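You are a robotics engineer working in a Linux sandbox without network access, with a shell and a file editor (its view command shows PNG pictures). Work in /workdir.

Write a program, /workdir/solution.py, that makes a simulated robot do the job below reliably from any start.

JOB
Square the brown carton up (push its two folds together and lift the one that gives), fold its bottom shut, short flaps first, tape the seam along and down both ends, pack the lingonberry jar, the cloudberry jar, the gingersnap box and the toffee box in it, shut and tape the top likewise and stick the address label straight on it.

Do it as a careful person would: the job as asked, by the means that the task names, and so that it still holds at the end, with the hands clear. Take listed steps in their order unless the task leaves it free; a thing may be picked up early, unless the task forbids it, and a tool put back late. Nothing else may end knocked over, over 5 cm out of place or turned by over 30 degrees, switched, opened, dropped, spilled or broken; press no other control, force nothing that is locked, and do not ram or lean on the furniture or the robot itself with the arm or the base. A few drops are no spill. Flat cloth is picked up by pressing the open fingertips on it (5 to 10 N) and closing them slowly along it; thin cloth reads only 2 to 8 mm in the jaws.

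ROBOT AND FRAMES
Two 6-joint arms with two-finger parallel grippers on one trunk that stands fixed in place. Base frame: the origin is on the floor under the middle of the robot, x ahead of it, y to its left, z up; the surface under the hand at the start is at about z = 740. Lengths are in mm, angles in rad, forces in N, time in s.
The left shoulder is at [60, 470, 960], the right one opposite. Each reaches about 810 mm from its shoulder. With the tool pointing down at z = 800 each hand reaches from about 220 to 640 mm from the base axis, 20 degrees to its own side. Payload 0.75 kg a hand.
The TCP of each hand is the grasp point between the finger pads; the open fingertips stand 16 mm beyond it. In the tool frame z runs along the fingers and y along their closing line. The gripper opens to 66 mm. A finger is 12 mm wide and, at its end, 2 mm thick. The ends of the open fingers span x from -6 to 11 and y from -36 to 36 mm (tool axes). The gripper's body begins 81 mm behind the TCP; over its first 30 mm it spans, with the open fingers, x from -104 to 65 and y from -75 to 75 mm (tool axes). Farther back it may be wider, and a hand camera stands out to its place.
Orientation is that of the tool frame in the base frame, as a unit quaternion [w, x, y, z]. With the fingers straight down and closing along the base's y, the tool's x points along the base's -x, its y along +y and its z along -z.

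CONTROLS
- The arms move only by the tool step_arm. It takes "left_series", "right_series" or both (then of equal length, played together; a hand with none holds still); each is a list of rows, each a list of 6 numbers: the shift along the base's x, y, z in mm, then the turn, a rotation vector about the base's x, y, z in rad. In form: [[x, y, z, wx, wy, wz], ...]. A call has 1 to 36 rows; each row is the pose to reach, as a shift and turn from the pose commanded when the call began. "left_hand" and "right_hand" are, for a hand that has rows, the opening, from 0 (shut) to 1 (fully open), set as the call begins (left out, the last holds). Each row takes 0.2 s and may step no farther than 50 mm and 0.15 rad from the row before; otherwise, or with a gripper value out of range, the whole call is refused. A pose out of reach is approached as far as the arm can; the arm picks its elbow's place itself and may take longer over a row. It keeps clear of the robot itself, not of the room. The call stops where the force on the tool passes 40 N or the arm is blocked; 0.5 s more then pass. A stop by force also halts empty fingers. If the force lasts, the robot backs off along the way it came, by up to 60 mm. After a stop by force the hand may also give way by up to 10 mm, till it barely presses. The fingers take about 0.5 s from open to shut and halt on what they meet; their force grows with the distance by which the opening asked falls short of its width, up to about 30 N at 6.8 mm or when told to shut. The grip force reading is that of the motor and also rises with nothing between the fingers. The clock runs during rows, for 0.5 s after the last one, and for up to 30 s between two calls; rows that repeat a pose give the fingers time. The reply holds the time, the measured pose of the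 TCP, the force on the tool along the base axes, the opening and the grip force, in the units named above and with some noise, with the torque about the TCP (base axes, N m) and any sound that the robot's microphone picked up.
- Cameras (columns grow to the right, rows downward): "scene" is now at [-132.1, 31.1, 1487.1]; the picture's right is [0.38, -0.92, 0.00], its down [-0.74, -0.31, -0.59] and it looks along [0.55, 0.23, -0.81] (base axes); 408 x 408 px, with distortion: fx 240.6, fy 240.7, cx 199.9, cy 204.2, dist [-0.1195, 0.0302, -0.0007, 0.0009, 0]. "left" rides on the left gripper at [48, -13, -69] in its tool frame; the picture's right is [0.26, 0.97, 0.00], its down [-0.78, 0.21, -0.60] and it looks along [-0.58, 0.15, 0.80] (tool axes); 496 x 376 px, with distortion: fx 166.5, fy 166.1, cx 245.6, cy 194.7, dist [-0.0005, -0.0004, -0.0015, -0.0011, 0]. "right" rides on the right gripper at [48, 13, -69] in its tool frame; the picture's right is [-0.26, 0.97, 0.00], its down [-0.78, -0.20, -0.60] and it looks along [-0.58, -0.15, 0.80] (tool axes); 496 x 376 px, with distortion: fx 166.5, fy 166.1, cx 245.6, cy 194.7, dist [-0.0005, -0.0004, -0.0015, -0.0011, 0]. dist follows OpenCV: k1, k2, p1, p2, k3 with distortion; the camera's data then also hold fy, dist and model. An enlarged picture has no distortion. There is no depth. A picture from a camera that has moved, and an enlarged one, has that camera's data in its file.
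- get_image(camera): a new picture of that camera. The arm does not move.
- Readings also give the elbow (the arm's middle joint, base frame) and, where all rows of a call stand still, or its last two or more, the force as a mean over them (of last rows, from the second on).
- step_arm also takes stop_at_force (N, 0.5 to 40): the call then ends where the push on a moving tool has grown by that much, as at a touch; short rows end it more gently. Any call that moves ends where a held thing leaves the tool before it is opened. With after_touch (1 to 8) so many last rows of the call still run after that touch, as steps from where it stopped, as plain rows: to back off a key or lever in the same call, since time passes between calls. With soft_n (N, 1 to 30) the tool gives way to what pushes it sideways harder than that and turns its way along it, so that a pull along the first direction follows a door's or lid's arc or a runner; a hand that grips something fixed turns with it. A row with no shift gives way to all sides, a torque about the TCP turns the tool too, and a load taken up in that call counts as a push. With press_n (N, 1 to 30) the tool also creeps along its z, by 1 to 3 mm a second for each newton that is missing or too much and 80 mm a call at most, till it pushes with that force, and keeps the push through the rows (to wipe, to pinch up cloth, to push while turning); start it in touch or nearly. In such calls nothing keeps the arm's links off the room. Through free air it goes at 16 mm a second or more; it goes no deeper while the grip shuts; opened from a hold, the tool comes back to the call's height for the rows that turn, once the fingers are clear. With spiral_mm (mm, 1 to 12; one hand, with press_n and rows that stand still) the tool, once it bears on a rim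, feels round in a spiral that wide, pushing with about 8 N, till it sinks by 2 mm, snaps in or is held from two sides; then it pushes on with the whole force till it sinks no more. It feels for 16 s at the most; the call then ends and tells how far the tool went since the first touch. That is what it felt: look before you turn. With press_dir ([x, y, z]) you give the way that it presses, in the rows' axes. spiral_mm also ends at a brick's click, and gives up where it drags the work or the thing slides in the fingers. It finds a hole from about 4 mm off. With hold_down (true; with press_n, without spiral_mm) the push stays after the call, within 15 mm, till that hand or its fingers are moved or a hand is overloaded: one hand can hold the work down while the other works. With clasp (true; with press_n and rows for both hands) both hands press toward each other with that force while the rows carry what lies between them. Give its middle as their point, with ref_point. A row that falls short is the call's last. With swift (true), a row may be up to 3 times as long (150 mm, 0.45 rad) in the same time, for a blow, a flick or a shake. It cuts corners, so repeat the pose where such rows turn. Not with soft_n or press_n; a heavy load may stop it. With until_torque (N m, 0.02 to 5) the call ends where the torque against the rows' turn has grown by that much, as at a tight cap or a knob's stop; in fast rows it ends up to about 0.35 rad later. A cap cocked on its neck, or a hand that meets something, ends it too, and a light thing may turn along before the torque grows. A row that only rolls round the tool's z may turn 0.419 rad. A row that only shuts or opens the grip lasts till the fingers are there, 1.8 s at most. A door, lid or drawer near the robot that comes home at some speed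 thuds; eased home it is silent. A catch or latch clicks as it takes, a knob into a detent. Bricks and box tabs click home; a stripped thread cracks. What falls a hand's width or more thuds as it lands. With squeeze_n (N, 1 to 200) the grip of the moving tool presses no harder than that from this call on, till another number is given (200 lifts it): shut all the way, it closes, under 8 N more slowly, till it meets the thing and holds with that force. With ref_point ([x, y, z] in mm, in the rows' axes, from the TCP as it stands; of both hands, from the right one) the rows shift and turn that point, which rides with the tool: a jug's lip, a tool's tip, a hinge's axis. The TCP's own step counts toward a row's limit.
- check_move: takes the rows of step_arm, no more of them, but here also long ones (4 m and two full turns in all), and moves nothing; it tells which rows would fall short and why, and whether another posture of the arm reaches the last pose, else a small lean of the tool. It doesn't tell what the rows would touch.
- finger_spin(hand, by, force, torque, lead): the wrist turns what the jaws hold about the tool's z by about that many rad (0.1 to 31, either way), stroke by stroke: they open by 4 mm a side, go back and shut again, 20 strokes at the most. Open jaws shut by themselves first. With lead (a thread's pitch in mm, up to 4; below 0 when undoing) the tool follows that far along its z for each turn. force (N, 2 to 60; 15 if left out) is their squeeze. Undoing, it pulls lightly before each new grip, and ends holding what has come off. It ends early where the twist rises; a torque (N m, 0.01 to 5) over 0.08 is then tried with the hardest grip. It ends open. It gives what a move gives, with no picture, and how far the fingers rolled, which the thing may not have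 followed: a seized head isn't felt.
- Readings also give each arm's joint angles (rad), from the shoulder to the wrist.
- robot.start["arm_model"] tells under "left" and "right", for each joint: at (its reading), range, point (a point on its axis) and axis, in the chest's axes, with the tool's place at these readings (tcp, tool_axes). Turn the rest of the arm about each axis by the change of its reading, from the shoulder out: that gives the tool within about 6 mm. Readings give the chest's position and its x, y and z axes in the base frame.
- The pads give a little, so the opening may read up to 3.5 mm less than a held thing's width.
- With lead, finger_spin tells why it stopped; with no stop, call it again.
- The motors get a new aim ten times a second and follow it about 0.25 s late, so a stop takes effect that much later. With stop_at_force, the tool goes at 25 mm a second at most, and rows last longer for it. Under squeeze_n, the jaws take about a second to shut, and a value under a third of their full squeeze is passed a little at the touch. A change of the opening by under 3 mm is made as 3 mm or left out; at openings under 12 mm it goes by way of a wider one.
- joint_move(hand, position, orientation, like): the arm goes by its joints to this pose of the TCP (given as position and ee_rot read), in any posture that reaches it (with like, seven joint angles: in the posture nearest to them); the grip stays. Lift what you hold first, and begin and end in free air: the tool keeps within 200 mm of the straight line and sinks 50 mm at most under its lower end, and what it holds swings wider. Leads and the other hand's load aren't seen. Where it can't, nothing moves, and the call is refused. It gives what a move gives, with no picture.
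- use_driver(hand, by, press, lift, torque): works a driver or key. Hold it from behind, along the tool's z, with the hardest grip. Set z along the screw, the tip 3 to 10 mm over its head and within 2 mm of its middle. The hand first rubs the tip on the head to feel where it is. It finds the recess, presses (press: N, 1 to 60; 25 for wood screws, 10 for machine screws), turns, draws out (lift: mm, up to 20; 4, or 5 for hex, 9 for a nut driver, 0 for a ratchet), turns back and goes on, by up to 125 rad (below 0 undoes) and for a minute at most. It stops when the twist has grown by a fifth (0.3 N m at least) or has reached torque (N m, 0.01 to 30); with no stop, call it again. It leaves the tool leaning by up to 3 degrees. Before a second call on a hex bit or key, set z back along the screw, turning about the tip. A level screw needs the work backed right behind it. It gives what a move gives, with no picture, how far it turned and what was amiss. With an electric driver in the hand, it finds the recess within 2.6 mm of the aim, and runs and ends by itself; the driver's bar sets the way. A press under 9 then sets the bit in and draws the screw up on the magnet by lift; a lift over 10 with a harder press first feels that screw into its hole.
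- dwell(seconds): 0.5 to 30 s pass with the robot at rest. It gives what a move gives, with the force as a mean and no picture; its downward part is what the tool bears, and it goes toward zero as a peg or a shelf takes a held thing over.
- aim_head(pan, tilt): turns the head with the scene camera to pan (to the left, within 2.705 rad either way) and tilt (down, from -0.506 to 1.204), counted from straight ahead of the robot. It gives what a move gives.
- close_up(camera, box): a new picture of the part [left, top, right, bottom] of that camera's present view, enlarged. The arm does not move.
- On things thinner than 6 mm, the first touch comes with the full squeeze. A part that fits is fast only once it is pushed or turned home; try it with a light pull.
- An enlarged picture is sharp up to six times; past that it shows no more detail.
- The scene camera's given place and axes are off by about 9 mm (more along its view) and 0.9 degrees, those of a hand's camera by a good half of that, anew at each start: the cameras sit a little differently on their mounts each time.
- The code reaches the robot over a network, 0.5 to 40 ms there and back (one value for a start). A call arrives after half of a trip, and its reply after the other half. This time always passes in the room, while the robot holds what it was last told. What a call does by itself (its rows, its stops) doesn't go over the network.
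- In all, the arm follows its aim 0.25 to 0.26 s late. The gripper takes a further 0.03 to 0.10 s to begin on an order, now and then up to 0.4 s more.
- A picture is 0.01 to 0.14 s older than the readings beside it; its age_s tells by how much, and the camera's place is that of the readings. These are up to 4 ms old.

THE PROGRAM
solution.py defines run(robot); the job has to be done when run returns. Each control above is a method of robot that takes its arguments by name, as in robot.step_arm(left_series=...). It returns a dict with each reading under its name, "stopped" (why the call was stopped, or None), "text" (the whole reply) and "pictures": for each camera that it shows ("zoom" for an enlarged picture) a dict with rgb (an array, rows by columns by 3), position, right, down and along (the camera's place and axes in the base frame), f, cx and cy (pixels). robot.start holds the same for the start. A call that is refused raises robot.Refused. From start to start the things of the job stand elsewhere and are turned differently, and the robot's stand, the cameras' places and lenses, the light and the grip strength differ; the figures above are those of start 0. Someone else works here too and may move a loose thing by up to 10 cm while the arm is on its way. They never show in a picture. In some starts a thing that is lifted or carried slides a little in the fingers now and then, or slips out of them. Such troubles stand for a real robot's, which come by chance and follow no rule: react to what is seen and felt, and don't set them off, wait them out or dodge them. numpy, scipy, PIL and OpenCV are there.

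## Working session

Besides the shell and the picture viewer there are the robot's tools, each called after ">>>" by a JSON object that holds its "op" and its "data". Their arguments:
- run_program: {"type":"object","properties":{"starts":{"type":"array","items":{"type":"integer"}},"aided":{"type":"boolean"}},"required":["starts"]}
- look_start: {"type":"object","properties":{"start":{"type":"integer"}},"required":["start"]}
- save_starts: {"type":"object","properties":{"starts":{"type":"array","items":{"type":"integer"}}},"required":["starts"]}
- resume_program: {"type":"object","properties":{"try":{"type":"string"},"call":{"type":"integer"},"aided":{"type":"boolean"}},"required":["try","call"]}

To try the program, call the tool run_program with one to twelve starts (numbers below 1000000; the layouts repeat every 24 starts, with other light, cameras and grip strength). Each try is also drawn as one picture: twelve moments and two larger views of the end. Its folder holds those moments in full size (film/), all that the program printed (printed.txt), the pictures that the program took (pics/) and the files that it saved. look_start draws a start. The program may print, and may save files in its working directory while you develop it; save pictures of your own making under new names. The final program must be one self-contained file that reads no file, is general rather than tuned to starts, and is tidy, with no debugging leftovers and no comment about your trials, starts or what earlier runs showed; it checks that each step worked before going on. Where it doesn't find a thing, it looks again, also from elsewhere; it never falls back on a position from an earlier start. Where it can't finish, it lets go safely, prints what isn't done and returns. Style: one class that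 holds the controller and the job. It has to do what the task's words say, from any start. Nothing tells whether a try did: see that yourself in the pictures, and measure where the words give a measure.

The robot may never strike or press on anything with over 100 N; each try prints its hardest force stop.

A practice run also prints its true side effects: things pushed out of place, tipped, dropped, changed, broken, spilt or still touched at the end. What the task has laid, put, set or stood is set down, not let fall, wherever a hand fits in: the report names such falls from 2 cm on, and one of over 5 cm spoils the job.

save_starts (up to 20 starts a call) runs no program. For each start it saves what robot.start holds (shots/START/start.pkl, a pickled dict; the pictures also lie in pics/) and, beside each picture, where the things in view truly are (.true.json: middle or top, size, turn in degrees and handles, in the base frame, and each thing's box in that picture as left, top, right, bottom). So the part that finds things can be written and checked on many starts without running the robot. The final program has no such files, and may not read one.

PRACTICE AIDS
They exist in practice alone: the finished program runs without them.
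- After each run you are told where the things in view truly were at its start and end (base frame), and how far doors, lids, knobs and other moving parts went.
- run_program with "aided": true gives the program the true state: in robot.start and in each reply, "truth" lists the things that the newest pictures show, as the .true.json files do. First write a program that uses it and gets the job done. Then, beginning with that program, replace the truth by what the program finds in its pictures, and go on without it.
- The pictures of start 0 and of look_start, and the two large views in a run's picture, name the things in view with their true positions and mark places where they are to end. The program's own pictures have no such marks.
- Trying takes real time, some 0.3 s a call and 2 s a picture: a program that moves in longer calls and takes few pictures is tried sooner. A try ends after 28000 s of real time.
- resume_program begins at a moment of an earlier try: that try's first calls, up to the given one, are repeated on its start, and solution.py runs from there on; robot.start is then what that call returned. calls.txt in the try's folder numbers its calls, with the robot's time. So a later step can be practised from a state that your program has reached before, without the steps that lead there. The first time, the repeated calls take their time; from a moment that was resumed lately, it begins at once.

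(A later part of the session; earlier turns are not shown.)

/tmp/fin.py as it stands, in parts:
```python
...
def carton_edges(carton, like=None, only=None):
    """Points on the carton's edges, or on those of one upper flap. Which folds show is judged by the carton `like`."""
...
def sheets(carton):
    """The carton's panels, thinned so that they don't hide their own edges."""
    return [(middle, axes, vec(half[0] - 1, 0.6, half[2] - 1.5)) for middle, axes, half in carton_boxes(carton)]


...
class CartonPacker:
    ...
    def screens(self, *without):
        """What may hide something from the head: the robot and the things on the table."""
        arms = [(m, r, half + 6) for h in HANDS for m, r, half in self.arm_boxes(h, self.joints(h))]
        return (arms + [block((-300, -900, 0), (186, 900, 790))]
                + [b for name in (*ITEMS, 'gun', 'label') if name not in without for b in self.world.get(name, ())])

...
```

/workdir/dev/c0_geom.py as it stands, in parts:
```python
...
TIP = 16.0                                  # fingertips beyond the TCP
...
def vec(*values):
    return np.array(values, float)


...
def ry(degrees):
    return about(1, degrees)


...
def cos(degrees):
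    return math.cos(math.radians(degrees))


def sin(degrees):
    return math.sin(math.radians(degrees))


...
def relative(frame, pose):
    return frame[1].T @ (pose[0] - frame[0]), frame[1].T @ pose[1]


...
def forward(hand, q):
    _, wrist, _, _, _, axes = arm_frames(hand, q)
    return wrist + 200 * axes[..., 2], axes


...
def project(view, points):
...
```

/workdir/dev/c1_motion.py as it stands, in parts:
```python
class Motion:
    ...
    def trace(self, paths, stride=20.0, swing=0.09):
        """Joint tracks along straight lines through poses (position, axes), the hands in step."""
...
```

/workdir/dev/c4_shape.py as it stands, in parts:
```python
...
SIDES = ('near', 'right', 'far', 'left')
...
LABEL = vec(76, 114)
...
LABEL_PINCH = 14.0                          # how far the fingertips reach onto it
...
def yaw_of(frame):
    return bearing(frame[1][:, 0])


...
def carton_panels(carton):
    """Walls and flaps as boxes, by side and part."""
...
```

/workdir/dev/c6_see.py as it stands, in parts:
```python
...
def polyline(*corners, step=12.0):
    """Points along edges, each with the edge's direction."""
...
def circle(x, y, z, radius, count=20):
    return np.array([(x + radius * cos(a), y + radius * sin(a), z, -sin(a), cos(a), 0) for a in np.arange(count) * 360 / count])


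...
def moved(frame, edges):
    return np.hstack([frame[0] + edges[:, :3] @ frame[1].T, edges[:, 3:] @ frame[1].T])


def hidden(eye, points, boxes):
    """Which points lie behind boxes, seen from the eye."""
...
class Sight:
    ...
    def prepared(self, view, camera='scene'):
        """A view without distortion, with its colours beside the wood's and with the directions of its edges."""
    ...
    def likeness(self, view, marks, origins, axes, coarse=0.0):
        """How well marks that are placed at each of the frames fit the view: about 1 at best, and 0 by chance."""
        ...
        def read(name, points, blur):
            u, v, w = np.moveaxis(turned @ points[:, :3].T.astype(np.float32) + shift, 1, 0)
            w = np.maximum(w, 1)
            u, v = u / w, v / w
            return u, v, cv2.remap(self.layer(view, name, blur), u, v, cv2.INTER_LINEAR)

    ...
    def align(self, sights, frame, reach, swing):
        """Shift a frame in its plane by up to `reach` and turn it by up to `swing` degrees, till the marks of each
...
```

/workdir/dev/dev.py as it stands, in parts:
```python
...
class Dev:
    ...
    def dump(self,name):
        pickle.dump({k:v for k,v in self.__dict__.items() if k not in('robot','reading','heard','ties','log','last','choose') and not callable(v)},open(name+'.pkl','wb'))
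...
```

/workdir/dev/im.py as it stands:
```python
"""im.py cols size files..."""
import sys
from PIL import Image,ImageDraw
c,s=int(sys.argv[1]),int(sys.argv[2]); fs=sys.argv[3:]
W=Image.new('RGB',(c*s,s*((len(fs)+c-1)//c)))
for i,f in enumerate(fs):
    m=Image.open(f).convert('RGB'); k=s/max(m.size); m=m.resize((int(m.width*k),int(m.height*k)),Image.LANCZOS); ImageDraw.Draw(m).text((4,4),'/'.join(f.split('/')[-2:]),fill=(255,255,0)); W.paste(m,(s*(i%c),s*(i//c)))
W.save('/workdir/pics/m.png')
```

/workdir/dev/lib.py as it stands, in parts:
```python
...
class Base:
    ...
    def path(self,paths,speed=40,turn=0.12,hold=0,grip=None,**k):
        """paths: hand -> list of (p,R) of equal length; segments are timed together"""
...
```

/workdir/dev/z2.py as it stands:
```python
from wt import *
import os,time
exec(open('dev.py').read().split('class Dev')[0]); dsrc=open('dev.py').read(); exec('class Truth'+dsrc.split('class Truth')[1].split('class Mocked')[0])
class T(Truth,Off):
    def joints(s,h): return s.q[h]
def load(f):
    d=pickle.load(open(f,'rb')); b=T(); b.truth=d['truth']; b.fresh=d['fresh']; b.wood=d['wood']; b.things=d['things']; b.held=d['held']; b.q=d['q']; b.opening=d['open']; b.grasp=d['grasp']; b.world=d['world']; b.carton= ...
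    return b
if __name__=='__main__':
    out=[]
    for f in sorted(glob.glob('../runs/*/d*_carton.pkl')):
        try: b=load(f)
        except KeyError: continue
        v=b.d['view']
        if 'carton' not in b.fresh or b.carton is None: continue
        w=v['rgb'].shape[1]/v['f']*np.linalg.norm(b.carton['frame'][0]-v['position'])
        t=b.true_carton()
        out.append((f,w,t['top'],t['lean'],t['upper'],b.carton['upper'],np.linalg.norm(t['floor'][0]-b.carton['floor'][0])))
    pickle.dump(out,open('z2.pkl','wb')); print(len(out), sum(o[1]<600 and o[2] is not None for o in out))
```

```bash
cd /workdir/dev; cat > z4.py <<'EOF'
from z2 import *
S=pickle.load(open('z3_%s.pkl'%sys.argv[1],'rb'))
A=np.arange(-84,110,2.0); out=[]
for f,s,c,tu in S:
    b=load(f); view=b.prepared(b.d['view']); screens=b.screens()
    for k in range(4):
        if k%2 and tu[0]>30: continue
        G=[]
        for angle in A:
            bent={**c,'upper':np.where(np.arange(4)==k,angle,c['upper'])}
            e=carton_edges(bent,{**c,'upper':np.zeros(4)},(SIDES[k],'upper'))
            e=e[~hidden(view['position'],e[:,:3],screens+sheets(bent))]
            if not len(e): G.append([0]*6); continue
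            lk=lambda e,bl:len(e) and len(e)*(b.likeness(view,(e,{}),np.zeros((1,3)),np.eye(3)[None],bl)[0]-0.25)
            others=carton_edges({**bent,'upper':np.where(np.arange(4)==k,angle,c['upper'])},{**c,'upper':np.where(np.arange(4)==k,50,c['upper'])*np.array([1,1,1,1])})
            # hinge distance in the picture
            w=carton_panels(c)[SIDES[k],'wall']; hinge=moved(w[:2],polyline((-w[2][0],0,w[2][2]),(w[2][0],0,w[2][2]),step=2))
            px=project(view,e[:,:3]); sc=np.linalg.norm(c['frame'][0]-view['position'])/view['f']
            dist=np.linalg.norm(px[:,None]-project(view,hinge[:,:3])[None],axis=2).min(axis=1)*sc
            far=e[dist>8]
            pan=carton_panels(bent)[SIDES[k],'upper']; up=pan[1][:,2]
            def slide(e,bl): return len(e) and len(e)*(b.likeness(view,(e,{}),np.outer((-3,0,3),up),np.tile(np.eye(3),(3,1,1)),bl).max()-0.25)
            G.append([lk(e,5),lk(far,5),slide(e,5),slide(far,5),lk(far,8),slide(far,3.5)])
        out.append((f,k,tu[k],c['top'],np.array(G,float)))
pickle.dump(out,open('z4_%s.pkl'%sys.argv[1],'wb'))
EOF
time (OMP_NUM_THREADS=1 python3 z4.py 0 & OMP_NUM_THREADS=1 python3 z4.py 1; wait)
cat > z5.py <<'EOF'
import pickle,numpy as np
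A=np.arange(-84,110,2.0); S=pickle.load(open('z4_0.pkl','rb'))+pickle.load(open('z4_1.pkl','rb'))
for j in range(6):
    print('variant',j)
    for k in range(4):
        row=[]
        for lo,hi in((-99,-30),(-30,25),(25,65),(65,120)):
            m=[g[np.abs(A-t)<=14,j].max()-g[np.abs(A-t)>22,j].max() for f,kk,t,top,g in S if kk==k and lo<t<=hi and t>-95]
            row.append('%3d: %4.1f %4.1f %4.1f'%(len(m),min(m),*np.percentile(m,(5,50))) if m else ' '*19)
        print('  ',k,' | '.join(row))
EOF
python3 z5.py
```

```text
variant 0
   0  64: -3.6 -0.6  5.8 | 155:  1.7  6.0 11.2 |  74:  6.9  7.2 10.0 |   1: -8.8 -8.8 -8.8
   1                     | 131:  2.2  5.9  9.9 |   2:  9.1  9.4 11.8 |  87: -5.3  0.3  4.0
   2  65: -9.5 -5.4  4.5 | 152: -0.8  0.4  7.4 |  77: -0.6  0.3  4.6 |                    
   3   2:  2.3  2.5  3.9 | 124:  6.1 10.5 13.9 |   3: 12.7 12.8 13.2 |  91: -7.4 -3.3  6.5
variant 1
   0  64:  5.3  9.7 15.1 | 155:  1.0  5.3 10.1 |  74:  6.8  7.2  9.6 |   1:  3.1  3.1  3.1
   1                     | 131:  5.9  7.4 10.9 |   2:  8.1  8.1  8.1 |  87:  1.1  4.9 10.7
   2  65: -2.3  1.9 10.3 | 152: -0.7  1.6 10.6 |  77: -14.6 -7.0  3.3 |                    
   3   2:  3.1  3.5  6.5 | 124:  1.6  5.7 12.4 |   3: 11.5 11.6 12.0 |  91: -2.6 -0.0  6.9
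variant 2
   0  64: -0.8  2.4  8.6 | 155:  2.9  6.7 11.4 |  74:  5.2  7.0  8.9 |   1: -7.5 -7.5 -7.5
   1                     | 131:  3.3  6.2 10.0 |   2:  8.4  8.6 11.0 |  87: -4.3  0.9  3.7
   2  65: -2.8  2.7  7.0 | 152: -3.2  0.2  7.4 |  77: -1.6  0.4  3.9 |                    
   3   2:  2.6  2.8  4.3 | 124:  5.8  9.8 13.8 |   3: 12.4 12.4 13.0 |  91: -7.7 -3.1  6.8
variant 3
   0  64:  8.3 12.8 17.6 | 155:  1.9  5.9 10.0 |  74:  5.4  6.9  8.6 |   1:  4.4  4.4  4.4
   1                     | 131:  6.0  7.3 11.1 |   2:  6.9  7.0  7.3 |  87:  1.4  5.6 10.6
   2  65:  2.2  6.6 10.9 | 152: -3.1  0.9 10.3 |  77: -14.8 -7.9  2.9 |                    
   3   2:  3.4  3.7  6.6 | 124:  0.6  5.8 12.3 |   3: 11.2 11.3 11.8 |  91: -2.5  0.2  7.2
variant 4
   0  64:  6.0 11.5 16.2 | 155:  2.2  5.0 10.4 |  74:  6.5  7.0  9.0 |   1:  2.2  2.2  2.2
   1                     | 131:  2.6  7.8 11.5 |   2:  7.7  7.7  7.9 |  87:  1.5  5.5 10.6
   2  65: -0.4  2.8 11.0 | 152: -2.4  1.2 11.0 |  77: -12.9 -7.0  4.8 |                    
   3   2:  3.7  4.0  6.8 | 124:  0.4  5.9 12.8 |   3: 10.3 10.3 10.5 |  91: -2.4 -0.1  7.4
variant 5
   0  64:  8.0 12.3 17.4 | 155:  1.2  5.4  9.9 |  74:  6.0  6.8  8.8 |   1:  5.7  5.7  5.7
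   1                     | 131:  5.8  7.0 11.0 |   2:  6.6  6.6  7.2 |  87:  1.3  5.4 10.8
   2  65:  1.8  6.1 11.0 | 152: -3.9  1.0  9.8 |  77: -15.5 -7.9  0.7 |                    
   3   2:  3.0  3.3  6.3 | 124:  1.9  5.7 11.7 |   3: 11.8 11.9 12.7 |  91: -2.6  0.2  7.2
real	7m0.087s
user	13m44.086s
sys	0m0.399s
```

```bash
cd /workdir/dev; cat > z5.py <<'EOF'
import pickle,numpy as np
A=np.arange(-84,110,2.0); S=pickle.load(open('z4_0.pkl','rb'))+pickle.load(open('z4_1.pkl','rb'))
for name,w in (('now',[1,0,0,0,0,0]),('slide',[0,0,1,0,0,0]),('far',[0,0,0,1,0,0]),('mix.3',[0,0,.7,.3,0,0]),('mix.5',[0,0,.5,.5,0,0])):
  for cap,per in((7,8),(5,8),(4,10)):
    bad=[];bad2=[];n2=0
    for f,k,t,top,g in S:
        P=[-58,0,48] if k%2==0 else [0,90 if top>150 else 80]
        p=min(P,key=lambda p:abs(p-t))
        est=lambda p:A[np.argmax(g@w-np.minimum(np.abs(A-p)/per,cap))]
        if abs(est(p)-t)>18: bad.append((k,round(t),int(est(p))))
        for q in P:
            if q!=p:
                n2+=1
                if abs(est(q)-t)>18: bad2.append((k,int(round(t/30)*30),q))
    import collections
    print(name,cap,per,len(bad),bad[:9],'\n    wrong prior',len(bad2),'of',n2,collections.Counter(bad2).most_common(7))
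EOF
python3 z5.py
```

```text
now 7 8 9 [(1, 96, 42), (1, 90, 42), (0, 90, -28), (3, -51, -22), (0, -65, -26), (3, 92, -8), (2, -58, 30), (0, -69, -20), (2, -62, 30)] 
    wrong prior 205 of 1616 [((2, 0, 48), 38), ((2, -60, 48), 33), ((3, 90, 0), 30), ((2, -60, 0), 27), ((0, -60, 0), 26), ((1, 90, 0), 21), ((2, 0, -58), 13)]
now 5 8 13 [(1, 96, 42), (1, 90, 42), (3, 93, -14), (3, 92, -6), (0, 90, -28), (2, -63, 28), (2, -62, 30), (0, -65, -26), (3, 92, -8)] 
    wrong prior 140 of 1616 [((2, 0, 48), 30), ((3, 90, 0), 26), ((2, -60, 48), 21), ((0, -60, 0), 18), ((2, -60, 0), 13), ((2, 0, -58), 9), ((1, 90, 0), 6)]
now 4 10 16 [(1, 96, 42), (3, 95, -30), (1, 90, 42), (3, 93, -14), (3, 92, -6), (0, 90, -28), (2, -63, 28), (2, -62, 30), (2, -51, -10)] 
    wrong prior 129 of 1616 [((2, 0, 48), 27), ((3, 90, 0), 24), ((2, -60, 48), 20), ((0, -60, 0), 17), ((2, -60, 0), 13), ((2, 0, -58), 7), ((1, 90, 0), 4)]
slide 7 8 4 [(1, 90, 42), (0, 90, -28), (3, -51, -22), (3, 92, -8)] 
    wrong prior 139 of 1616 [((2, 0, 48), 35), ((3, 90, 0), 30), ((1, 90, 0), 19), ((2, 0, -58), 15), ((0, -60, 0), 13), ((2, -60, 48), 10), ((2, -60, 0), 5)]
slide 5 8 5 [(1, 90, 42), (3, 93, -14), (3, 92, -6), (0, 90, -28), (3, 92, -8)] 
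    wrong prior 91 of 1616 [((2, 0, 48), 31), ((3, 90, 0), 24), ((2, 0, -58), 10), ((1, 90, 0), 4), ((2, 60, -58), 4), ((2, 60, 0), 4), ((0, -60, 0), 4)]
slide 4 10 8 [(1, 96, 42), (3, 95, -30), (1, 90, 42), (3, 93, -14), (3, 92, -6), (0, 90, -28), (3, 92, -8), (1, 49, 30)] 
    wrong prior 81 of 1616 [((2, 0, 48), 26), ((3, 90, 0), 23), ((2, 0, -58), 9), ((2, 60, -58), 4), ((2, 60, 0), 4), ((1, 90, 0), 3), ((0, -60, 0), 3)]
far 7 8 7 [(2, 46, 88), (2, 40, 78), (2, 45, 76), (2, 40, 74), (2, 53, 74), (2, 32, 84), (2, 53, 76)] 
    wrong prior 102 of 1616 [((2, 0, 48), 22), ((3, 90, 0), 21), ((2, 0, -58), 16), ((2, 60, -58), 9), ((2, 60, 0), 7), ((2, 30, -58), 7), ((1, 90, 0), 6)]
far 5 8 7 [(2, 46, 88), (2, 40, 78), (2, 45, 76), (2, 40, 74), (2, 53, 74), (2, 32, 84), (2, 53, 76)] 
    wrong prior 71 of 1616 [((2, 0, 48), 21), ((2, 60, -58), 9), ((2, 60, 0), 9), ((2, 0, -58), 8), ((3, 90, 0), 7), ((2, 30, -58), 7), ((2, 30, 0), 7)]
far 4 10 9 [(2, 47, 78), (2, 46, 88), (2, 40, 78), (2, 45, 76), (2, 53, 74), (2, 40, 74), (2, 53, 74), (2, 32, 84), (2, 53, 76)] 
    wrong prior 60 of 1616 [((2, 0, 48), 16), ((2, 60, -58), 9), ((2, 60, 0), 9), ((2, 30, -58), 7), ((2, 30, 0), 7), ((3, 90, 0), 6), ((2, 0, -58), 6)]
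mix.3 7 8 4 [(2, 40, 78), (0, 90, -28), (2, 45, 76), (2, 40, 74)] 
    wrong prior 98 of 1616 [((2, 0, 48), 24), ((3, 90, 0), 23), ((2, 0, -58), 14), ((1, 90, 0), 7), ((2, 60, -58), 5), ((2, 30, -58), 4), ((2, 60, 0), 4)]
mix.3 5 8 5 [(2, 40, 78), (0, 90, -28), (2, 45, 76), (3, 92, -8), (2, 40, 74)] 
    wrong prior 76 of 1616 [((3, 90, 0), 23), ((2, 0, 48), 22), ((2, 0, -58), 7), ((2, 60, -58), 5), ((2, 60, 0), 5), ((2, 30, -58), 4), ((2, 30, 0), 4)]
mix.3 4 10 5 [(2, 40, 78), (0, 90, -28), (2, 45, 76), (3, 92, -8), (2, 40, 74)] 
    wrong prior 70 of 1616 [((3, 90, 0), 23), ((2, 0, 48), 17), ((2, 0, -58), 6), ((2, 60, -58), 5), ((2, 60, 0), 5), ((2, 30, -58), 4), ((2, 30, 0), 4)]
mix.5 7 8 3 [(2, 40, 78), (2, 45, 76), (2, 40, 74)] 
    wrong prior 95 of 1616 [((3, 90, 0), 23), ((2, 0, 48), 22), ((2, 0, -58), 15), ((2, 60, -58), 7), ((2, 60, 0), 6), ((1, 90, 0), 6), ((2, 30, -58), 5)]
mix.5 5 8 4 [(2, 40, 78), (0, 90, -28), (2, 45, 76), (2, 40, 74)] 
    wrong prior 78 of 1616 [((3, 90, 0), 23), ((2, 0, 48), 21), ((2, 60, -58), 7), ((2, 60, 0), 7), ((2, 0, -58), 7), ((2, 30, -58), 5), ((2, 30, 0), 5)]
mix.5 4 10 6 [(2, 40, 78), (0, 90, -28), (2, 45, 76), (2, 53, 74), (2, 40, 74), (2, 53, 76)] 
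    wrong prior 67 of 1616 [((3, 90, 0), 17), ((2, 0, 48), 17), ((2, 60, -58), 7), ((2, 60, 0), 7), ((2, 0, -58), 6), ((2, 30, -58), 5), ((2, 30, 0), 5)]
```

```bash
cd /workdir/dev; cat hs.py; python3 hs.py 151 468 502 | cut -c1-150;  sed -n '/^== 446/,/^== 701/p' ../runs/117_start151/log.txt | grep -v "see15\|REFUSED" | cut -c1-150; ls ../runs/117_start151/*mishap.png
```

```text
import pickle,sys,glob
import numpy as np
from c0_geom import *
np.set_printoptions(precision=0,suppress=True,linewidth=170)
d=sorted(glob.glob('/workdir/runs/*_start%s'%sys.argv[1]))[-1]; T=pickle.load(open(d+'/trace.pkl','rb'))
for t in T:
    if int(sys.argv[2])<=t['n']<=int(sys.argv[3]) and t['name']=='step_arm':
        out=[]
        for h in HANDS:
            if t[h]['moved']:
                p,R=relative(t['floor'],forward(h,t[h]['q'])); a=relative(t['floor'],forward(h,t[h]['aim']))[0]
                out.append('%s %s lag %s F %s w%.0f'%(h[0],p,a-p,t[h]['F']@t['floor'][1],t[h]['w']))
        print(t['n'],*out,t['heard'][7:60],t['stop'] and 'STOP' or '')
468 l [-19.  -1. 192.] lag [ 1.  1. -4.] F [-17.   5.   2.] w66  
469 l [-15.  -2. 134.] lag [ -4.   2. -16.] F [ 3. -2. 10.] w66  
470 l [-17.  -2. 126.] lag [-2.  2. -7.] F [-6.  1. 27.] w66  
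473 r [301.   5. 113.] lag [2. 1. 2.] F [  7.   7. -15.] w22  
474 r [300.   5. 115.] lag [-5.  2.  0.] F [ 12.   7. -16.] w22  
475 r [300.   4. 116.] lag [-5.  2. -1.] F [ 13.   9. -16.] w22 rip 
476 r [299.   4. 126.] lag [-4.  2.  1.] F [ 13.   7. -17.] w22 rip 
477 r [300.   5. 167.] lag [1. 0. 2.] F [  8.   7. -15.] w22  
478 r [301.   7. 145.] lag [ 2. -1. -2.] F [-6. -7.  4.] w22  
479 r [299.   4. 141.] lag [-4.  3.  2.] F [ 11.   7. -15.] w22 rip 
480 r [300.   5. 143.] lag [-5.  2.  0.] F [ 12.   6. -14.] w22  
481 r [299.   4. 143.] lag [-4.  1. -0.] F [ 14.   9. -14.] w22  
482 r [298.   3. 143.] lag [-3.  1. -0.] F [ 18.  10. -15.] w22  
483 r [298.   6. 146.] lag [-3.  1. -3.] F [ 5. -5. -3.] w22  
484 r [297.   7. 146.] lag [-2. -0. -3.] F [ 8. -3. -2.] w22  
485 r [297.   7. 147.] lag [-2. -1. -4.] F [16.  4. -4.] w22  
486 r [289.   8. 144.] lag [ 6. -2. -1.] F [17.  6. -8.] w22  
487 r [288.   6. 143.] lag [ 7. -2.  0.] F [ 20.   9. -13.] w22  
488 r [288.   6. 143.] lag [ 7. -1. -0.] F [ 19.   6. -10.] w22  
489 r [280.   8. 144.] lag [15. -3. -1.] F [12.  0. -7.] w22  
490 r [155.   3. 305.] lag [1. 0. 4.] F [  8.  11. -12.] w22  
491 r [155.   5. 300.] lag [1. 2. 1.] F [-0. -6.  2.] w22  
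492 r [155.   8. 292.] lag [1. 0. 1.] F [ 1. -0.  3.] w22  
493 r [154.   8. 293.] lag [ 2. -0.  1.] F [-0.  3. -0.] w22  
494 r [154.   7. 291.] lag [2. 0. 2.] F [ 0.  5. -0.] w22  
495 r [155.   8. 282.] lag [ 1.  0. 11.] F [-4. -8. -2.] w22  
496 r [154.   6. 278.] lag [ 2.  1. 15.] F [ 3. 10. -7.] w22  
497 r [154.   5. 278.] lag [ 2.  2. 15.] F [ 1.  3. -5.] w22  
498 r [154.   6. 275.] lag [ 2.  2. 18.] F [-3. -8. -1.] w22  
499 r [154.   6. 270.] lag [ 2.  2. 23.] F [ -3. -10.  -2.] w22  
500 r [154.   6. 269.] lag [ 2.  1. 24.] F [-0. -6. -0.] w22  
501 r [153.   6. 265.] lag [ 3.  1. 28.] F [-1. -1.  1.] w22  
502 r [154.   6. 265.] lag [ 2.  2. 28.] F [-0.  3.  3.] w22  
== 446 tape 889s cpu 130
450    confirm gun 0.37 [ 373. -587.] [ 0. -2.  0.] 1 tilt 0
453    confirm gun 0.25 [ 371. -587.] [-2. -3.  0.] 0 tilt 0
459   grasp 0.62 turn -0 err [ 2.  1. -2.] w 21.9
472   grasp 0.42 turn -0 err [-5. -2. -2.] w 21.9
Mishap: the tape does not run.
  >> 510 heard: snap
512   grasp 0.61 turn 1 err [-19.   0. -14.] w 21.9
517   grasp 0.49 turn -2 err [ 3.  1. -4.] w 21.9
525 1030s carton 450 0.48 [ 348. -136.] -53 lean 93 [47. 88. 31. 88.] | err [ 0. -1.] 0 tilt 90 lean 93 [45. 88. 32. 88.]
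== 527 tape 1030s cpu 137
531    confirm gun 0.38 [ 371. -588.] [-3. -2.  0.] 1 tilt 0
534    confirm gun 0.27 [ 373. -588.] [-0. -2.  0.] 0 tilt 0
540   grasp 0.62 turn -1 err [ 2.  1. -1.] w 21.9
553   grasp 0.41 turn -1 err [-5. -2.  1.] w 21.9
Mishap: the tape does not run.
602   grasp 0.63 turn -3 err [-2. -3. -3.] w 21.9
611   grasp 0.62 turn -4 err [ 2.  2. -1.] w 21.9
619 1182s carton 450 0.52 [ 367. -119.] -55 lean 93 [32. 93. 45. 90.] | err [0. 1.] -0 tilt 90 lean 93 [32. 94. 45. 90.]
== 621 tape 1182s cpu 143
625    confirm gun 0.38 [ 372. -588.] [-3. -3.  0.] 1 tilt 0
628    confirm gun 0.25 [ 373. -589.] [-1. -3.  0.] 0 tilt 0
634   grasp 0.51 turn 4 err [ 3. -2. -6.] w 21.7
647   grasp 0.47 turn 0 err [-5. -2. -1.] w 21.7
676   grasp 0.68 turn 3 err [-0. -5. -7.] w 21.7
  >> 687 heard: snap
688   grasp 0.47 turn -11 err [ -5. -16.  29.] w 22.2
693   grasp 0.59 turn -5 err [ 2.  1. -2.] w 21.7
701 1344s carton 450 0.48 [ 366. -119.] -55 lean 92 [14. 93. 65. 90.] | err [-0.  0.] -0 tilt 90 lean 93 [90. 90. 90. 90.]
== 701 fold_long_flaps 1344s cpu 147
../runs/117_start151/s505_mishap.png
../runs/117_start151/s595_mishap.png
```

```bash
cd /workdir/dev; cat > z6.py <<'EOF'
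import pickle,sys,glob,re
import numpy as np
from c0_geom import *
for d in sorted(glob.glob('/workdir/runs/11[5-9]_*')+glob.glob('/workdir/runs/1[2-9][0-9]_*')):
    if len(sys.argv)>1 and d.split('/')[-1]<sys.argv[1]: continue
    try: T=pickle.load(open(d+'/trace.pkl','rb'))
    except Exception: continue
    log=open(d+'/log.txt').read(); steps=[(int(a),b) for a,b in re.findall(r'^== (\d+) (\w+)',log,re.M)]+[(9999,'')]
    for (a,b),(c,_) in zip(steps,steps[1:]):
        if b!='tape': continue
        s=''; on=False; last=None
        for t in T:
            if not a<t['n']<=c or t['name']!='step_arm': continue
            if t['left']['moved'] and not t['right']['moved']:
                if t['right']['w']<30 and not s.endswith('L') and (on or forward('left',t['left']['aim'])[0][2]<960): s+=' L'; on=True
                continue
            if on and t['right']['moved']:
                p=forward('right',t['right']['aim'])[0]
                if last is not None and np.linalg.norm(p-last)>16: s+=' '
                last=p
                s+='S' if 'snap' in t['heard'] else 'R' if 'rip' in t['heard'] else '.'
                if 'snap' in t['heard']: break
        print(d[-3:],a,s[:110])
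EOF
python3 z6.py
```

```text
150 141  L............. . ............ ............. . . L . . L . .. . .. . ..
150 230  L...R. . ...R ...R R R R L R R R R R .. L....R . R . L S
150 527  L..RR . ...R ...R R R R L R R R R R .. L....RR. . L S
150 611 
150 651  L...R. . ...R ...R R R R L R R R R R .. L...R.S
152 169  L...R. . ..R ....R R R R L R R R R R .. L....R R R . L S
152 492  L...RR . ...R ...R R R R L R R R R R .. L...RRR . L S
153 153  L..RR . ...R ...R R R R L R R R R R .. L....R R R . L S
153 234  L..R. R .RR ...R R R R L R R R R R .. L....R R R . L S
153 314  L..RR . .........R ...R R R R L R R R R R .. L....R R R . L S
153 403  L...R. . ...R ...R R R R L R R R R R .. L....R R R . L S
153 487  L..RR . ...........R ...R R R R L R R R R R .. L....R R R . L S
153 578  L..RR . ..R ...R R R R L R R R R R .. L....R R R . L S
153 660 
147 141  L...R. . ...R ....R R R R L R R R R R .. L...R R R . L S
147 454  L..R. . ...R ....R R R R L R R R R R .. L...RRR . L S
149 142  L...RR . ...R ....R R R R L R R R R R .. L...R . R . L S
149 454  L...RR . ...R ...R R R R L R R R R R .. L...R.R . L S
156 157  L...RR . ...R ....R R R R L R R R R R .. L....R R R . L S
157 156  L...RR . ...R ....R R R R L R R R R R .. L...R R R . L S
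157 495  L..R. . ...R ...R R R R L R R R R R .. L...RRR . L S
158 145  L..R. . ...R ...R R R R L R R R R R .. L....R R R . L S
158 461  L...RR . ...R ...R R R R L R R R R R .. L...RR. S
159 132  L..R. . ...R ....R R R R L R R R R R .. L....R R R . L S
159 446  L...R. . ...R ....R R R R L R R R R R .. L...RRR . L S
146 131  L..R. . ...R ....R R R R L R R R R R .. L....R R . . L S
146 442  L...R. . ....R ...R R R R L R R R R R .. L...RR. . L S
151 144  L..RR . ..R ...R R R R L R R . R R R. L.....R R R . L S
151 446  L..RR . .R.......... ............. . . L . S
151 527  L............. . ............ ............. . . L . . L . . .. . .. . ..
151 621  L..RR . ..R ...R R R R L R R R R R .. L...R.S
154 132  L..R. . ..R ...R R R R L R R R R R .. L...R . R . L S
155 186  L..R. . ..R ...R R R R L R R R R R .. L....R . R . L S
156 144  L..R. . ..R ...R R R R L R R R R R .. L....R R R . L S
156 483  L...RR . ..........R ..S
156 578  L...RR . ....R ...R R R R L R R R R R .. L...RR. . L S
160 147  L...R. . ...R ....R R R R L R R R R R .. L....R R R . L S
160 480  L...RR . ...R ....R R R R L R R R R R .. L....R.S
161 145  L...RR . ...R ...R R R R L R R R R R .. L....R R R . L S
161 481  L...RR . ...R ...R R R R L R R R R R .. L...R.R . L S
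162 131  L..RR . ..R ...R R R R L R R R R R .. L...R R R . L S
163 171  L...RR . ...R ...R R R R L R R R R R .. L....R R R . L S
163 560  L...RR . ...R ...R R R R L R R R R R .. L...R.S
165 155  L...R. . .........R ...S
165 243  L..R. . ..R ...R R R R L R R R R R .. L....R R R . L S
165 626 
165 678 
165 730 
166 204  L...RR . ....R ....R R R R L R R R R R .. L...R R R . L S
166 532  L...RR . ...R ...R R R R L R R R R R .. L...RR. . L S
167 140  L..RR . ..R ...R R R R L R R R R R .. L...R R R . L S
167 461  L..RR . ...R ...R R R R L R R R R R .. L...RRR . L S
```

```bash
cd /workdir/dev; python3 hs.py 151 547 594 | cut -c1-150; python3 hs.py 151 642 656 | cut -c1-150; python3 im.py 3 500 ../runs/117_start151/s505_mishap.png ../runs/117_start151/s525_carton.png  ../runs/117_start151/s540_grasp2.png ../runs/117_start151/s553_grasp2.png ../runs/117_start151/s595_mishap.png ../runs/117_start151/s634_grasp2.png
```

```text
547 r [319.   6. 116.] lag [-1. -1. -1.] F [-6. -6.  6.] w22  
549 l [-16.   0. 191.] lag [-0. -0. -2.] F [-16.   5.   0.] w66  
550 l [-15. -13. 129.] lag [ -1.  13. -11.] F [ 4. -4.  9.] w66  
551 l [-16. -13. 126.] lag [-0. 13. -7.] F [ 1. -5. 23.] w66  
554 r [301.   5. 111.] lag [0. 1. 3.] F [  6.   6. -16.] w22  
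555 r [299.   6. 115.] lag [-6.  1. -0.] F [ 11.   6. -17.] w22  
556 r [300.   5. 116.] lag [-6.  0. -2.] F [ 13.   8. -16.] w22  
557 r [299.   2. 115.] lag [-6.  1. -1.] F [ 12.  10. -15.] w22  
558 r [299.   2. 117.] lag [-6.  1. -3.] F [ 13.   5. -13.] w22  
559 r [298.   6. 117.] lag [-5.  0. -3.] F [ 9. -4. -4.] w22  
560 r [297.   7. 118.] lag [-4. -1. -4.] F [10. -3. -2.] w22  
561 r [293.   6. 116.] lag [-0. -1. -2.] F [ 19.   8. -10.] w22  
562 r [293.   5. 116.] lag [-0. -0. -2.] F [17.  6. -7.] w22  
563 r [293.   5. 117.] lag [-0. -0. -3.] F [17.  2. -6.] w22  
564 r [291.   6. 117.] lag [ 2. -1. -3.] F [16. -2. -5.] w23  
565 r [289.   7. 117.] lag [ 4. -2. -3.] F [20.  4. -6.] w23  
566 r [282.   6. 125.] lag [11. -2.  1.] F [ 21.   5. -16.] w24  
567 r [298.   4. 166.] lag [2. 0. 3.] F [  6.   7. -17.] w24  
568 r [300.   6. 144.] lag [ 1. -0. -2.] F [-5. -7.  5.] w24  
569 r [292.   6. 141.] lag [ 1. -0.  1.] F [  6.   7. -16.] w24  
570 r [289.   7. 142.] lag [ 4. -0.  0.] F [  3.   3. -12.] w24  
571 r [285.   8. 142.] lag [ 8. -2.  0.] F [ -1.  -0. -10.] w24  
572 r [285.  10. 142.] lag [ 8. -2.  0.] F [-1. -5. -6.] w24  
573 r [285.   6. 142.] lag [ 8. -2. -0.] F [  8.   9. -13.] w24  
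574 r [284.   6. 143.] lag [ 9. -2. -1.] F [ 11.   7. -12.] w24  
575 r [284.   6. 143.] lag [ 9. -1. -1.] F [ 10.   6. -14.] w24  
576 r [284.   6. 143.] lag [ 9. -1. -1.] F [  9.   0. -10.] w24  
577 r [284.   6. 144.] lag [ 9. -1. -2.] F [10. -2. -8.] w24  
578 r [284.   6. 144.] lag [ 9. -1. -2.] F [12. -4. -7.] w24  
579 r [283.   7. 144.] lag [10. -2. -2.] F [17. -2. -8.] w24  
580 r [158.   5. 303.] lag [-3. -1.  4.] F [ 7. 12. -9.] w22  
581 r [155.   7. 301.] lag [ 0. -1. -2.] F [1. 0. 4.] w22  
582 r [154.   6. 292.] lag [ 2. -0. -1.] F [ 2. -0.  5.] w22  
583 r [154.   6. 291.] lag [1. 0. 0.] F [-2. -4.  0.] w22  
584 r [155.   7. 289.] lag [0. 0. 2.] F [ -1. -11.   0.] w22  
585 r [155.   7. 289.] lag [ 0. -0.  2.] F [-1. -9.  6.] w22  
586 r [155.   7. 289.] lag [ 0. -1.  2.] F [2. 7. 2.] w22  
587 r [156.   5. 289.] lag [-1. -0.  2.] F [ 3. 11. -1.] w22  
588 r [156.   5. 288.] lag [-0.  0.  3.] F [-1.  2.  2.] w22  
589 r [157.   6. 287.] lag [-1.  0.  4.] F [-1. -9. 11.] w22  
590 r [157.   6. 287.] lag [-1. -0.  4.] F [-2. -8.  9.] w22  
591 r [157.   6. 287.] lag [-1. -1.  4.] F [ 2. -1. 12.] w22  
592 r [158.   6. 286.] lag [-2. -0.  5.] F [ 2.  7. 13.] w22  
593 r [123.   5. 292.] lag [-7.  1.  4.] F [ 7.  7. 16.] w22  
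594 r [ 81.   5. 293.] lag [-5.  2.  7.] F [ 7. -7. 14.] w23  
643 l [-15.   1. 189.] lag [-1. -1.  0.] F [-16.   3.   1.] w66  
644 l [-12.  -5. 134.] lag [ -5.   5. -15.] F [ 3. -1. 10.] w66  
645 l [-13.  -3. 126.] lag [-3.  3. -8.] F [ 7. -3. 26.] w66  
648 r [299. -11. 112.] lag [ 1. -0.  2.] F [  5.   5. -18.] w22  
649 r [297. -12. 113.] lag [-5.  1.  1.] F [  9.   6. -17.] w22  
650 r [297. -12. 114.] lag [-5.  1.  0.] F [ 10.   7. -15.] w22 rip 
651 r [296. -13. 124.] lag [-4.  1.  2.] F [ 10.   7. -19.] w22 rip 
652 r [297. -12. 166.] lag [ 1. -0.  2.] F [  6.   7. -16.] w22  
653 r [299. -11. 142.] lag [ 1. -1. -1.] F [-5. -7.  6.] w22  
654 r [298. -12. 142.] lag [-6.  1.  0.] F [  9.   6. -16.] w22  
655 r [297. -13. 142.] lag [-6.  1. -0.] F [ 10.   9. -15.] w22 rip 
656 r [155. -11. 302.] lag [-0. -2.  4.] F [  3.  12. -13.] w22  
```

View /workdir/pics/m.png

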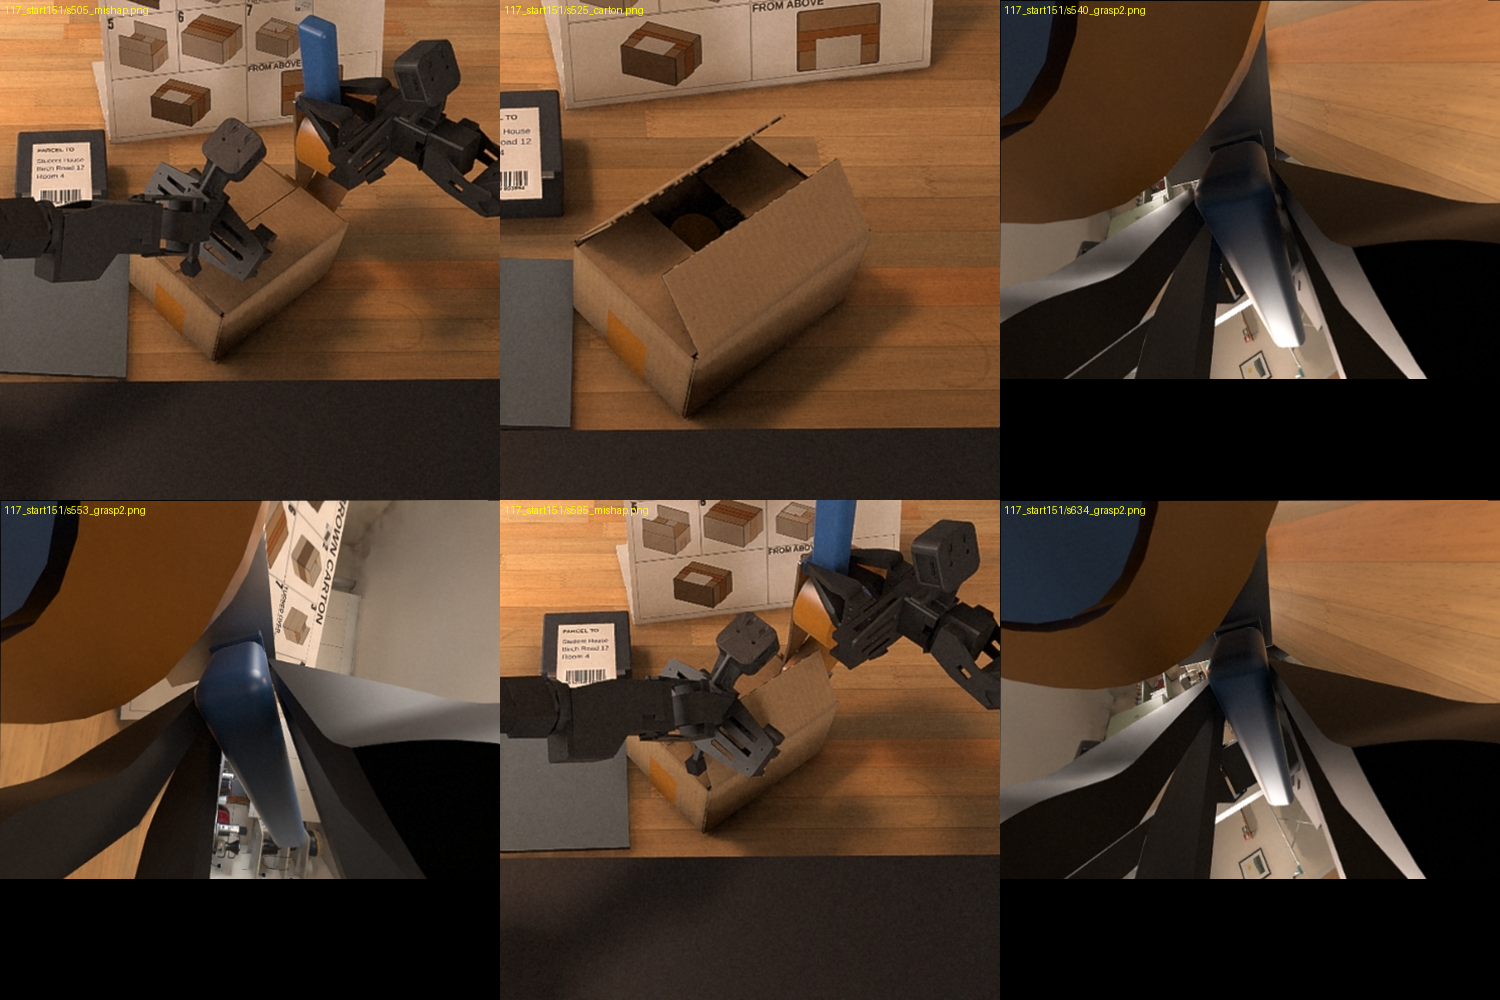

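```bash
cd /workdir/dev; cat > z7.py <<'EOF'
from z2 import *
def hanging_label(sag):
    along=np.linspace(0,1,11); a=sag*(1-(1-along[1:]+0.05)**3)
    spine=np.cumsum(np.r_[[(-LABEL_PINCH,0,0),(LABEL_PINCH,0,0)],10*np.column_stack([cos(a),0*a,-sin(a)])],axis=0)
    side=vec(0,LABEL[0]/2,0)
    return polyline(*(spine+side),*(spine-side)[::-1],spine[0]+side,step=7),{'white':np.r_[spine[2:-1]+0.88*side,spine[2:-1]-0.88*side]}
ims=[]
for d in sorted(glob.glob('../runs/117_*')):
    fs=glob.glob(d+'/d*_feeder.pkl')
    if not fs: continue
    n=int(os.path.basename(fs[-1])[1:4]); b=load(d+'/d%03d_confirm.pkl'%(n+1)); v=b.prepared(b.d['view'])
    p,R=forward('left',b.q['left']); pinch=p+R@vec(4,0,TIP); end=(pinch,b.carton['floor'][1])
    t=time.time(); res=[(b.align([(v,hanging_label(s))],end,10,20),s) for s in (25,35,45,55,65,75)]
    print(d[-3:],[(s,round(r[0],2),round(yaw_of(relative(end,r[1])),1),relative(end,r[1])[0][:2].round().tolist()) for r,s in res],[l[:60] for l in open(d+'/log.txt') if '  label' in l][-1].strip())
    (sc,fr),s=max(res,key=lambda r:r[0][0]); im=v['rgb'][...,::-1].copy()
    for u,w in project(v,moved(fr,hanging_label(s)[0])[:,:3]): cv2.circle(im,(int(round(u)),int(round(w))),1,(0,255,0),-1)
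    u,w=project(v,pinch)[0].astype(int); im=cv2.getRectSubPix(im,(260,260),(int(u)+50,int(w)+20)); cv2.imwrite('/tmp/l%s.png'%d[-3:],cv2.resize(im,(500,500))); ims.append('/tmp/l%s.png'%d[-3:])
os.system('python3 im.py 3 500 '+' '.join(ims))
EOF
python3 z7.py
```

```text
Traceback (most recent call last):
  File "/workdir/dev/z7.py", line 13, in <module>
    t=time.time(); res=[(b.align([(v,hanging_label(s))],end,10,20),s) for s in (25,35,45,55,65,75)]
                                     ~~~~~~~~~~~~~^^^
  File "/workdir/dev/z7.py", line 4, in hanging_label
    spine=np.cumsum(np.r_[[(-LABEL_PINCH,0,0),(LABEL_PINCH,0,0)],10*np.column_stack([cos(a),0*a,-sin(a)])],axis=0)
                                                                                     ~~~^^^
  File "src", line 75, in cos
TypeError: only length-1 arrays can be converted to Python scalars
```

View /workdir/pics/m.png

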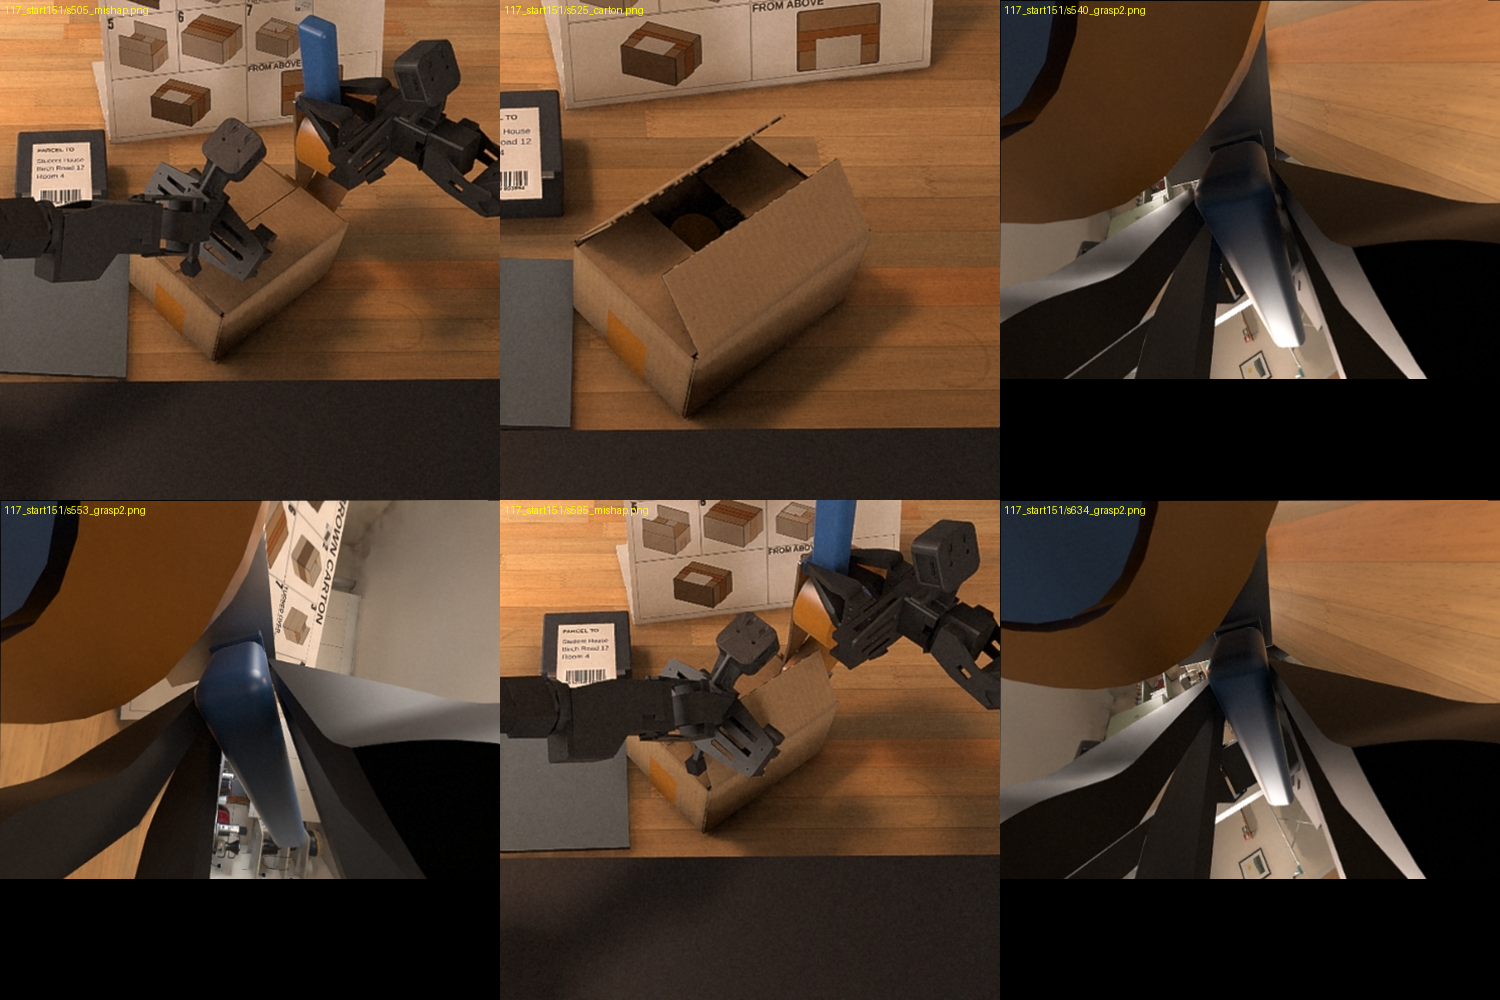

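```bash
cd /workdir/dev; python3 - <<'EOF'
s=open('z7.py').read()
s=s.replace("""    along=np.linspace(0,1,11); a=sag*(1-(1-along[1:]+0.05)**3)
    spine=np.cumsum(np.r_[[(-LABEL_PINCH,0,0),(LABEL_PINCH,0,0)],10*np.column_stack([cos(a),0*a,-sin(a)])],axis=0)""","""    steps=[10*ry(sag*(1-rest**3))[:,0] for rest in np.arange(0.95,0,-0.1)]
    spine=np.cumsum([(-LABEL_PINCH,0,0),(LABEL_PINCH,0,0),*steps],axis=0)""")
open('z7.py','w').write(s)
EOF
python3 z7.py
```

```text
156 [(25, 0.49, -5.6, [-13.0, 5.0]), (35, 0.56, 0.6, [-4.0, 2.0]), (45, 0.52, 11.5, [-2.0, 1.0]), (55, 0.5, 6.8, [-5.0, 3.0]), (65, 0.52, 15.9, [2.0, 2.0]), (75, 0.47, 7.6, [4.0, 2.0])] 721   label 0.98 [ -3. -22. 106.] -4 (array([  1., -17., 105
160 [(25, 0.45, -19.9, [-13.0, 1.0]), (35, 0.67, -13.9, [-11.0, -3.0]), (45, 0.64, -11.6, [0.0, -8.0]), (55, 0.47, -1.9, [-5.0, -3.0]), (65, 0.46, 21.8, [7.0, -7.0]), (75, 0.46, 12.3, [6.0, -5.0])] 616   label 0.99 [ -6. -37. 106.] -11 (array([ -5., -36., 10
161 [(25, 0.47, -8.5, [-13.0, -0.0]), (35, 0.7, -3.6, [-11.0, -2.0]), (45, 0.67, -0.5, [2.0, -7.0]), (55, 0.52, -0.5, [2.0, -5.0]), (65, 0.53, 20.3, [2.0, -4.0]), (75, 0.47, 17.6, [8.0, -4.0])] 615   label 0.99 [ -5. -34. 106.] -1 (array([ -5., -35., 105
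163 [(25, 0.57, -8.6, [-13.0, 4.0]), (35, 0.62, -5.2, [-8.0, 4.0]), (45, 0.56, -4.2, [4.0, 1.0]), (55, 0.52, 2.2, [-1.0, 3.0]), (65, 0.51, 17.3, [3.0, 1.0]), (75, 0.45, 14.4, [10.0, 1.0])] 699   label 0.98 [ -5. -28. 106.] -3 (array([ -3., -26., 105
166 [(25, 0.44, -7.0, [-13.0, 8.0]), (35, 0.66, -2.5, [-10.0, 6.0]), (45, 0.62, 1.2, [4.0, 1.0]), (55, 0.52, -0.2, [2.0, 4.0]), (65, 0.48, 20.2, [5.0, 3.0]), (75, 0.42, 0.7, [3.0, 5.0])] 674   label 1.00 [ -6. -22. 106.] -1 (array([ -7., -24., 105
167 [(25, 0.32, -6.2, [-13.0, 1.0]), (35, 0.53, -2.5, [-12.0, -1.0]), (45, 0.5, -0.7, [2.0, -4.0]), (55, 0.4, -0.3, [1.0, -2.0]), (65, 0.35, 1.3, [0.0, -2.0]), (75, 0.33, -1.4, [3.0, -2.0])] 594   label 0.98 [ -1. -26. 106.] 0 (array([ -1., -25., 105.
```

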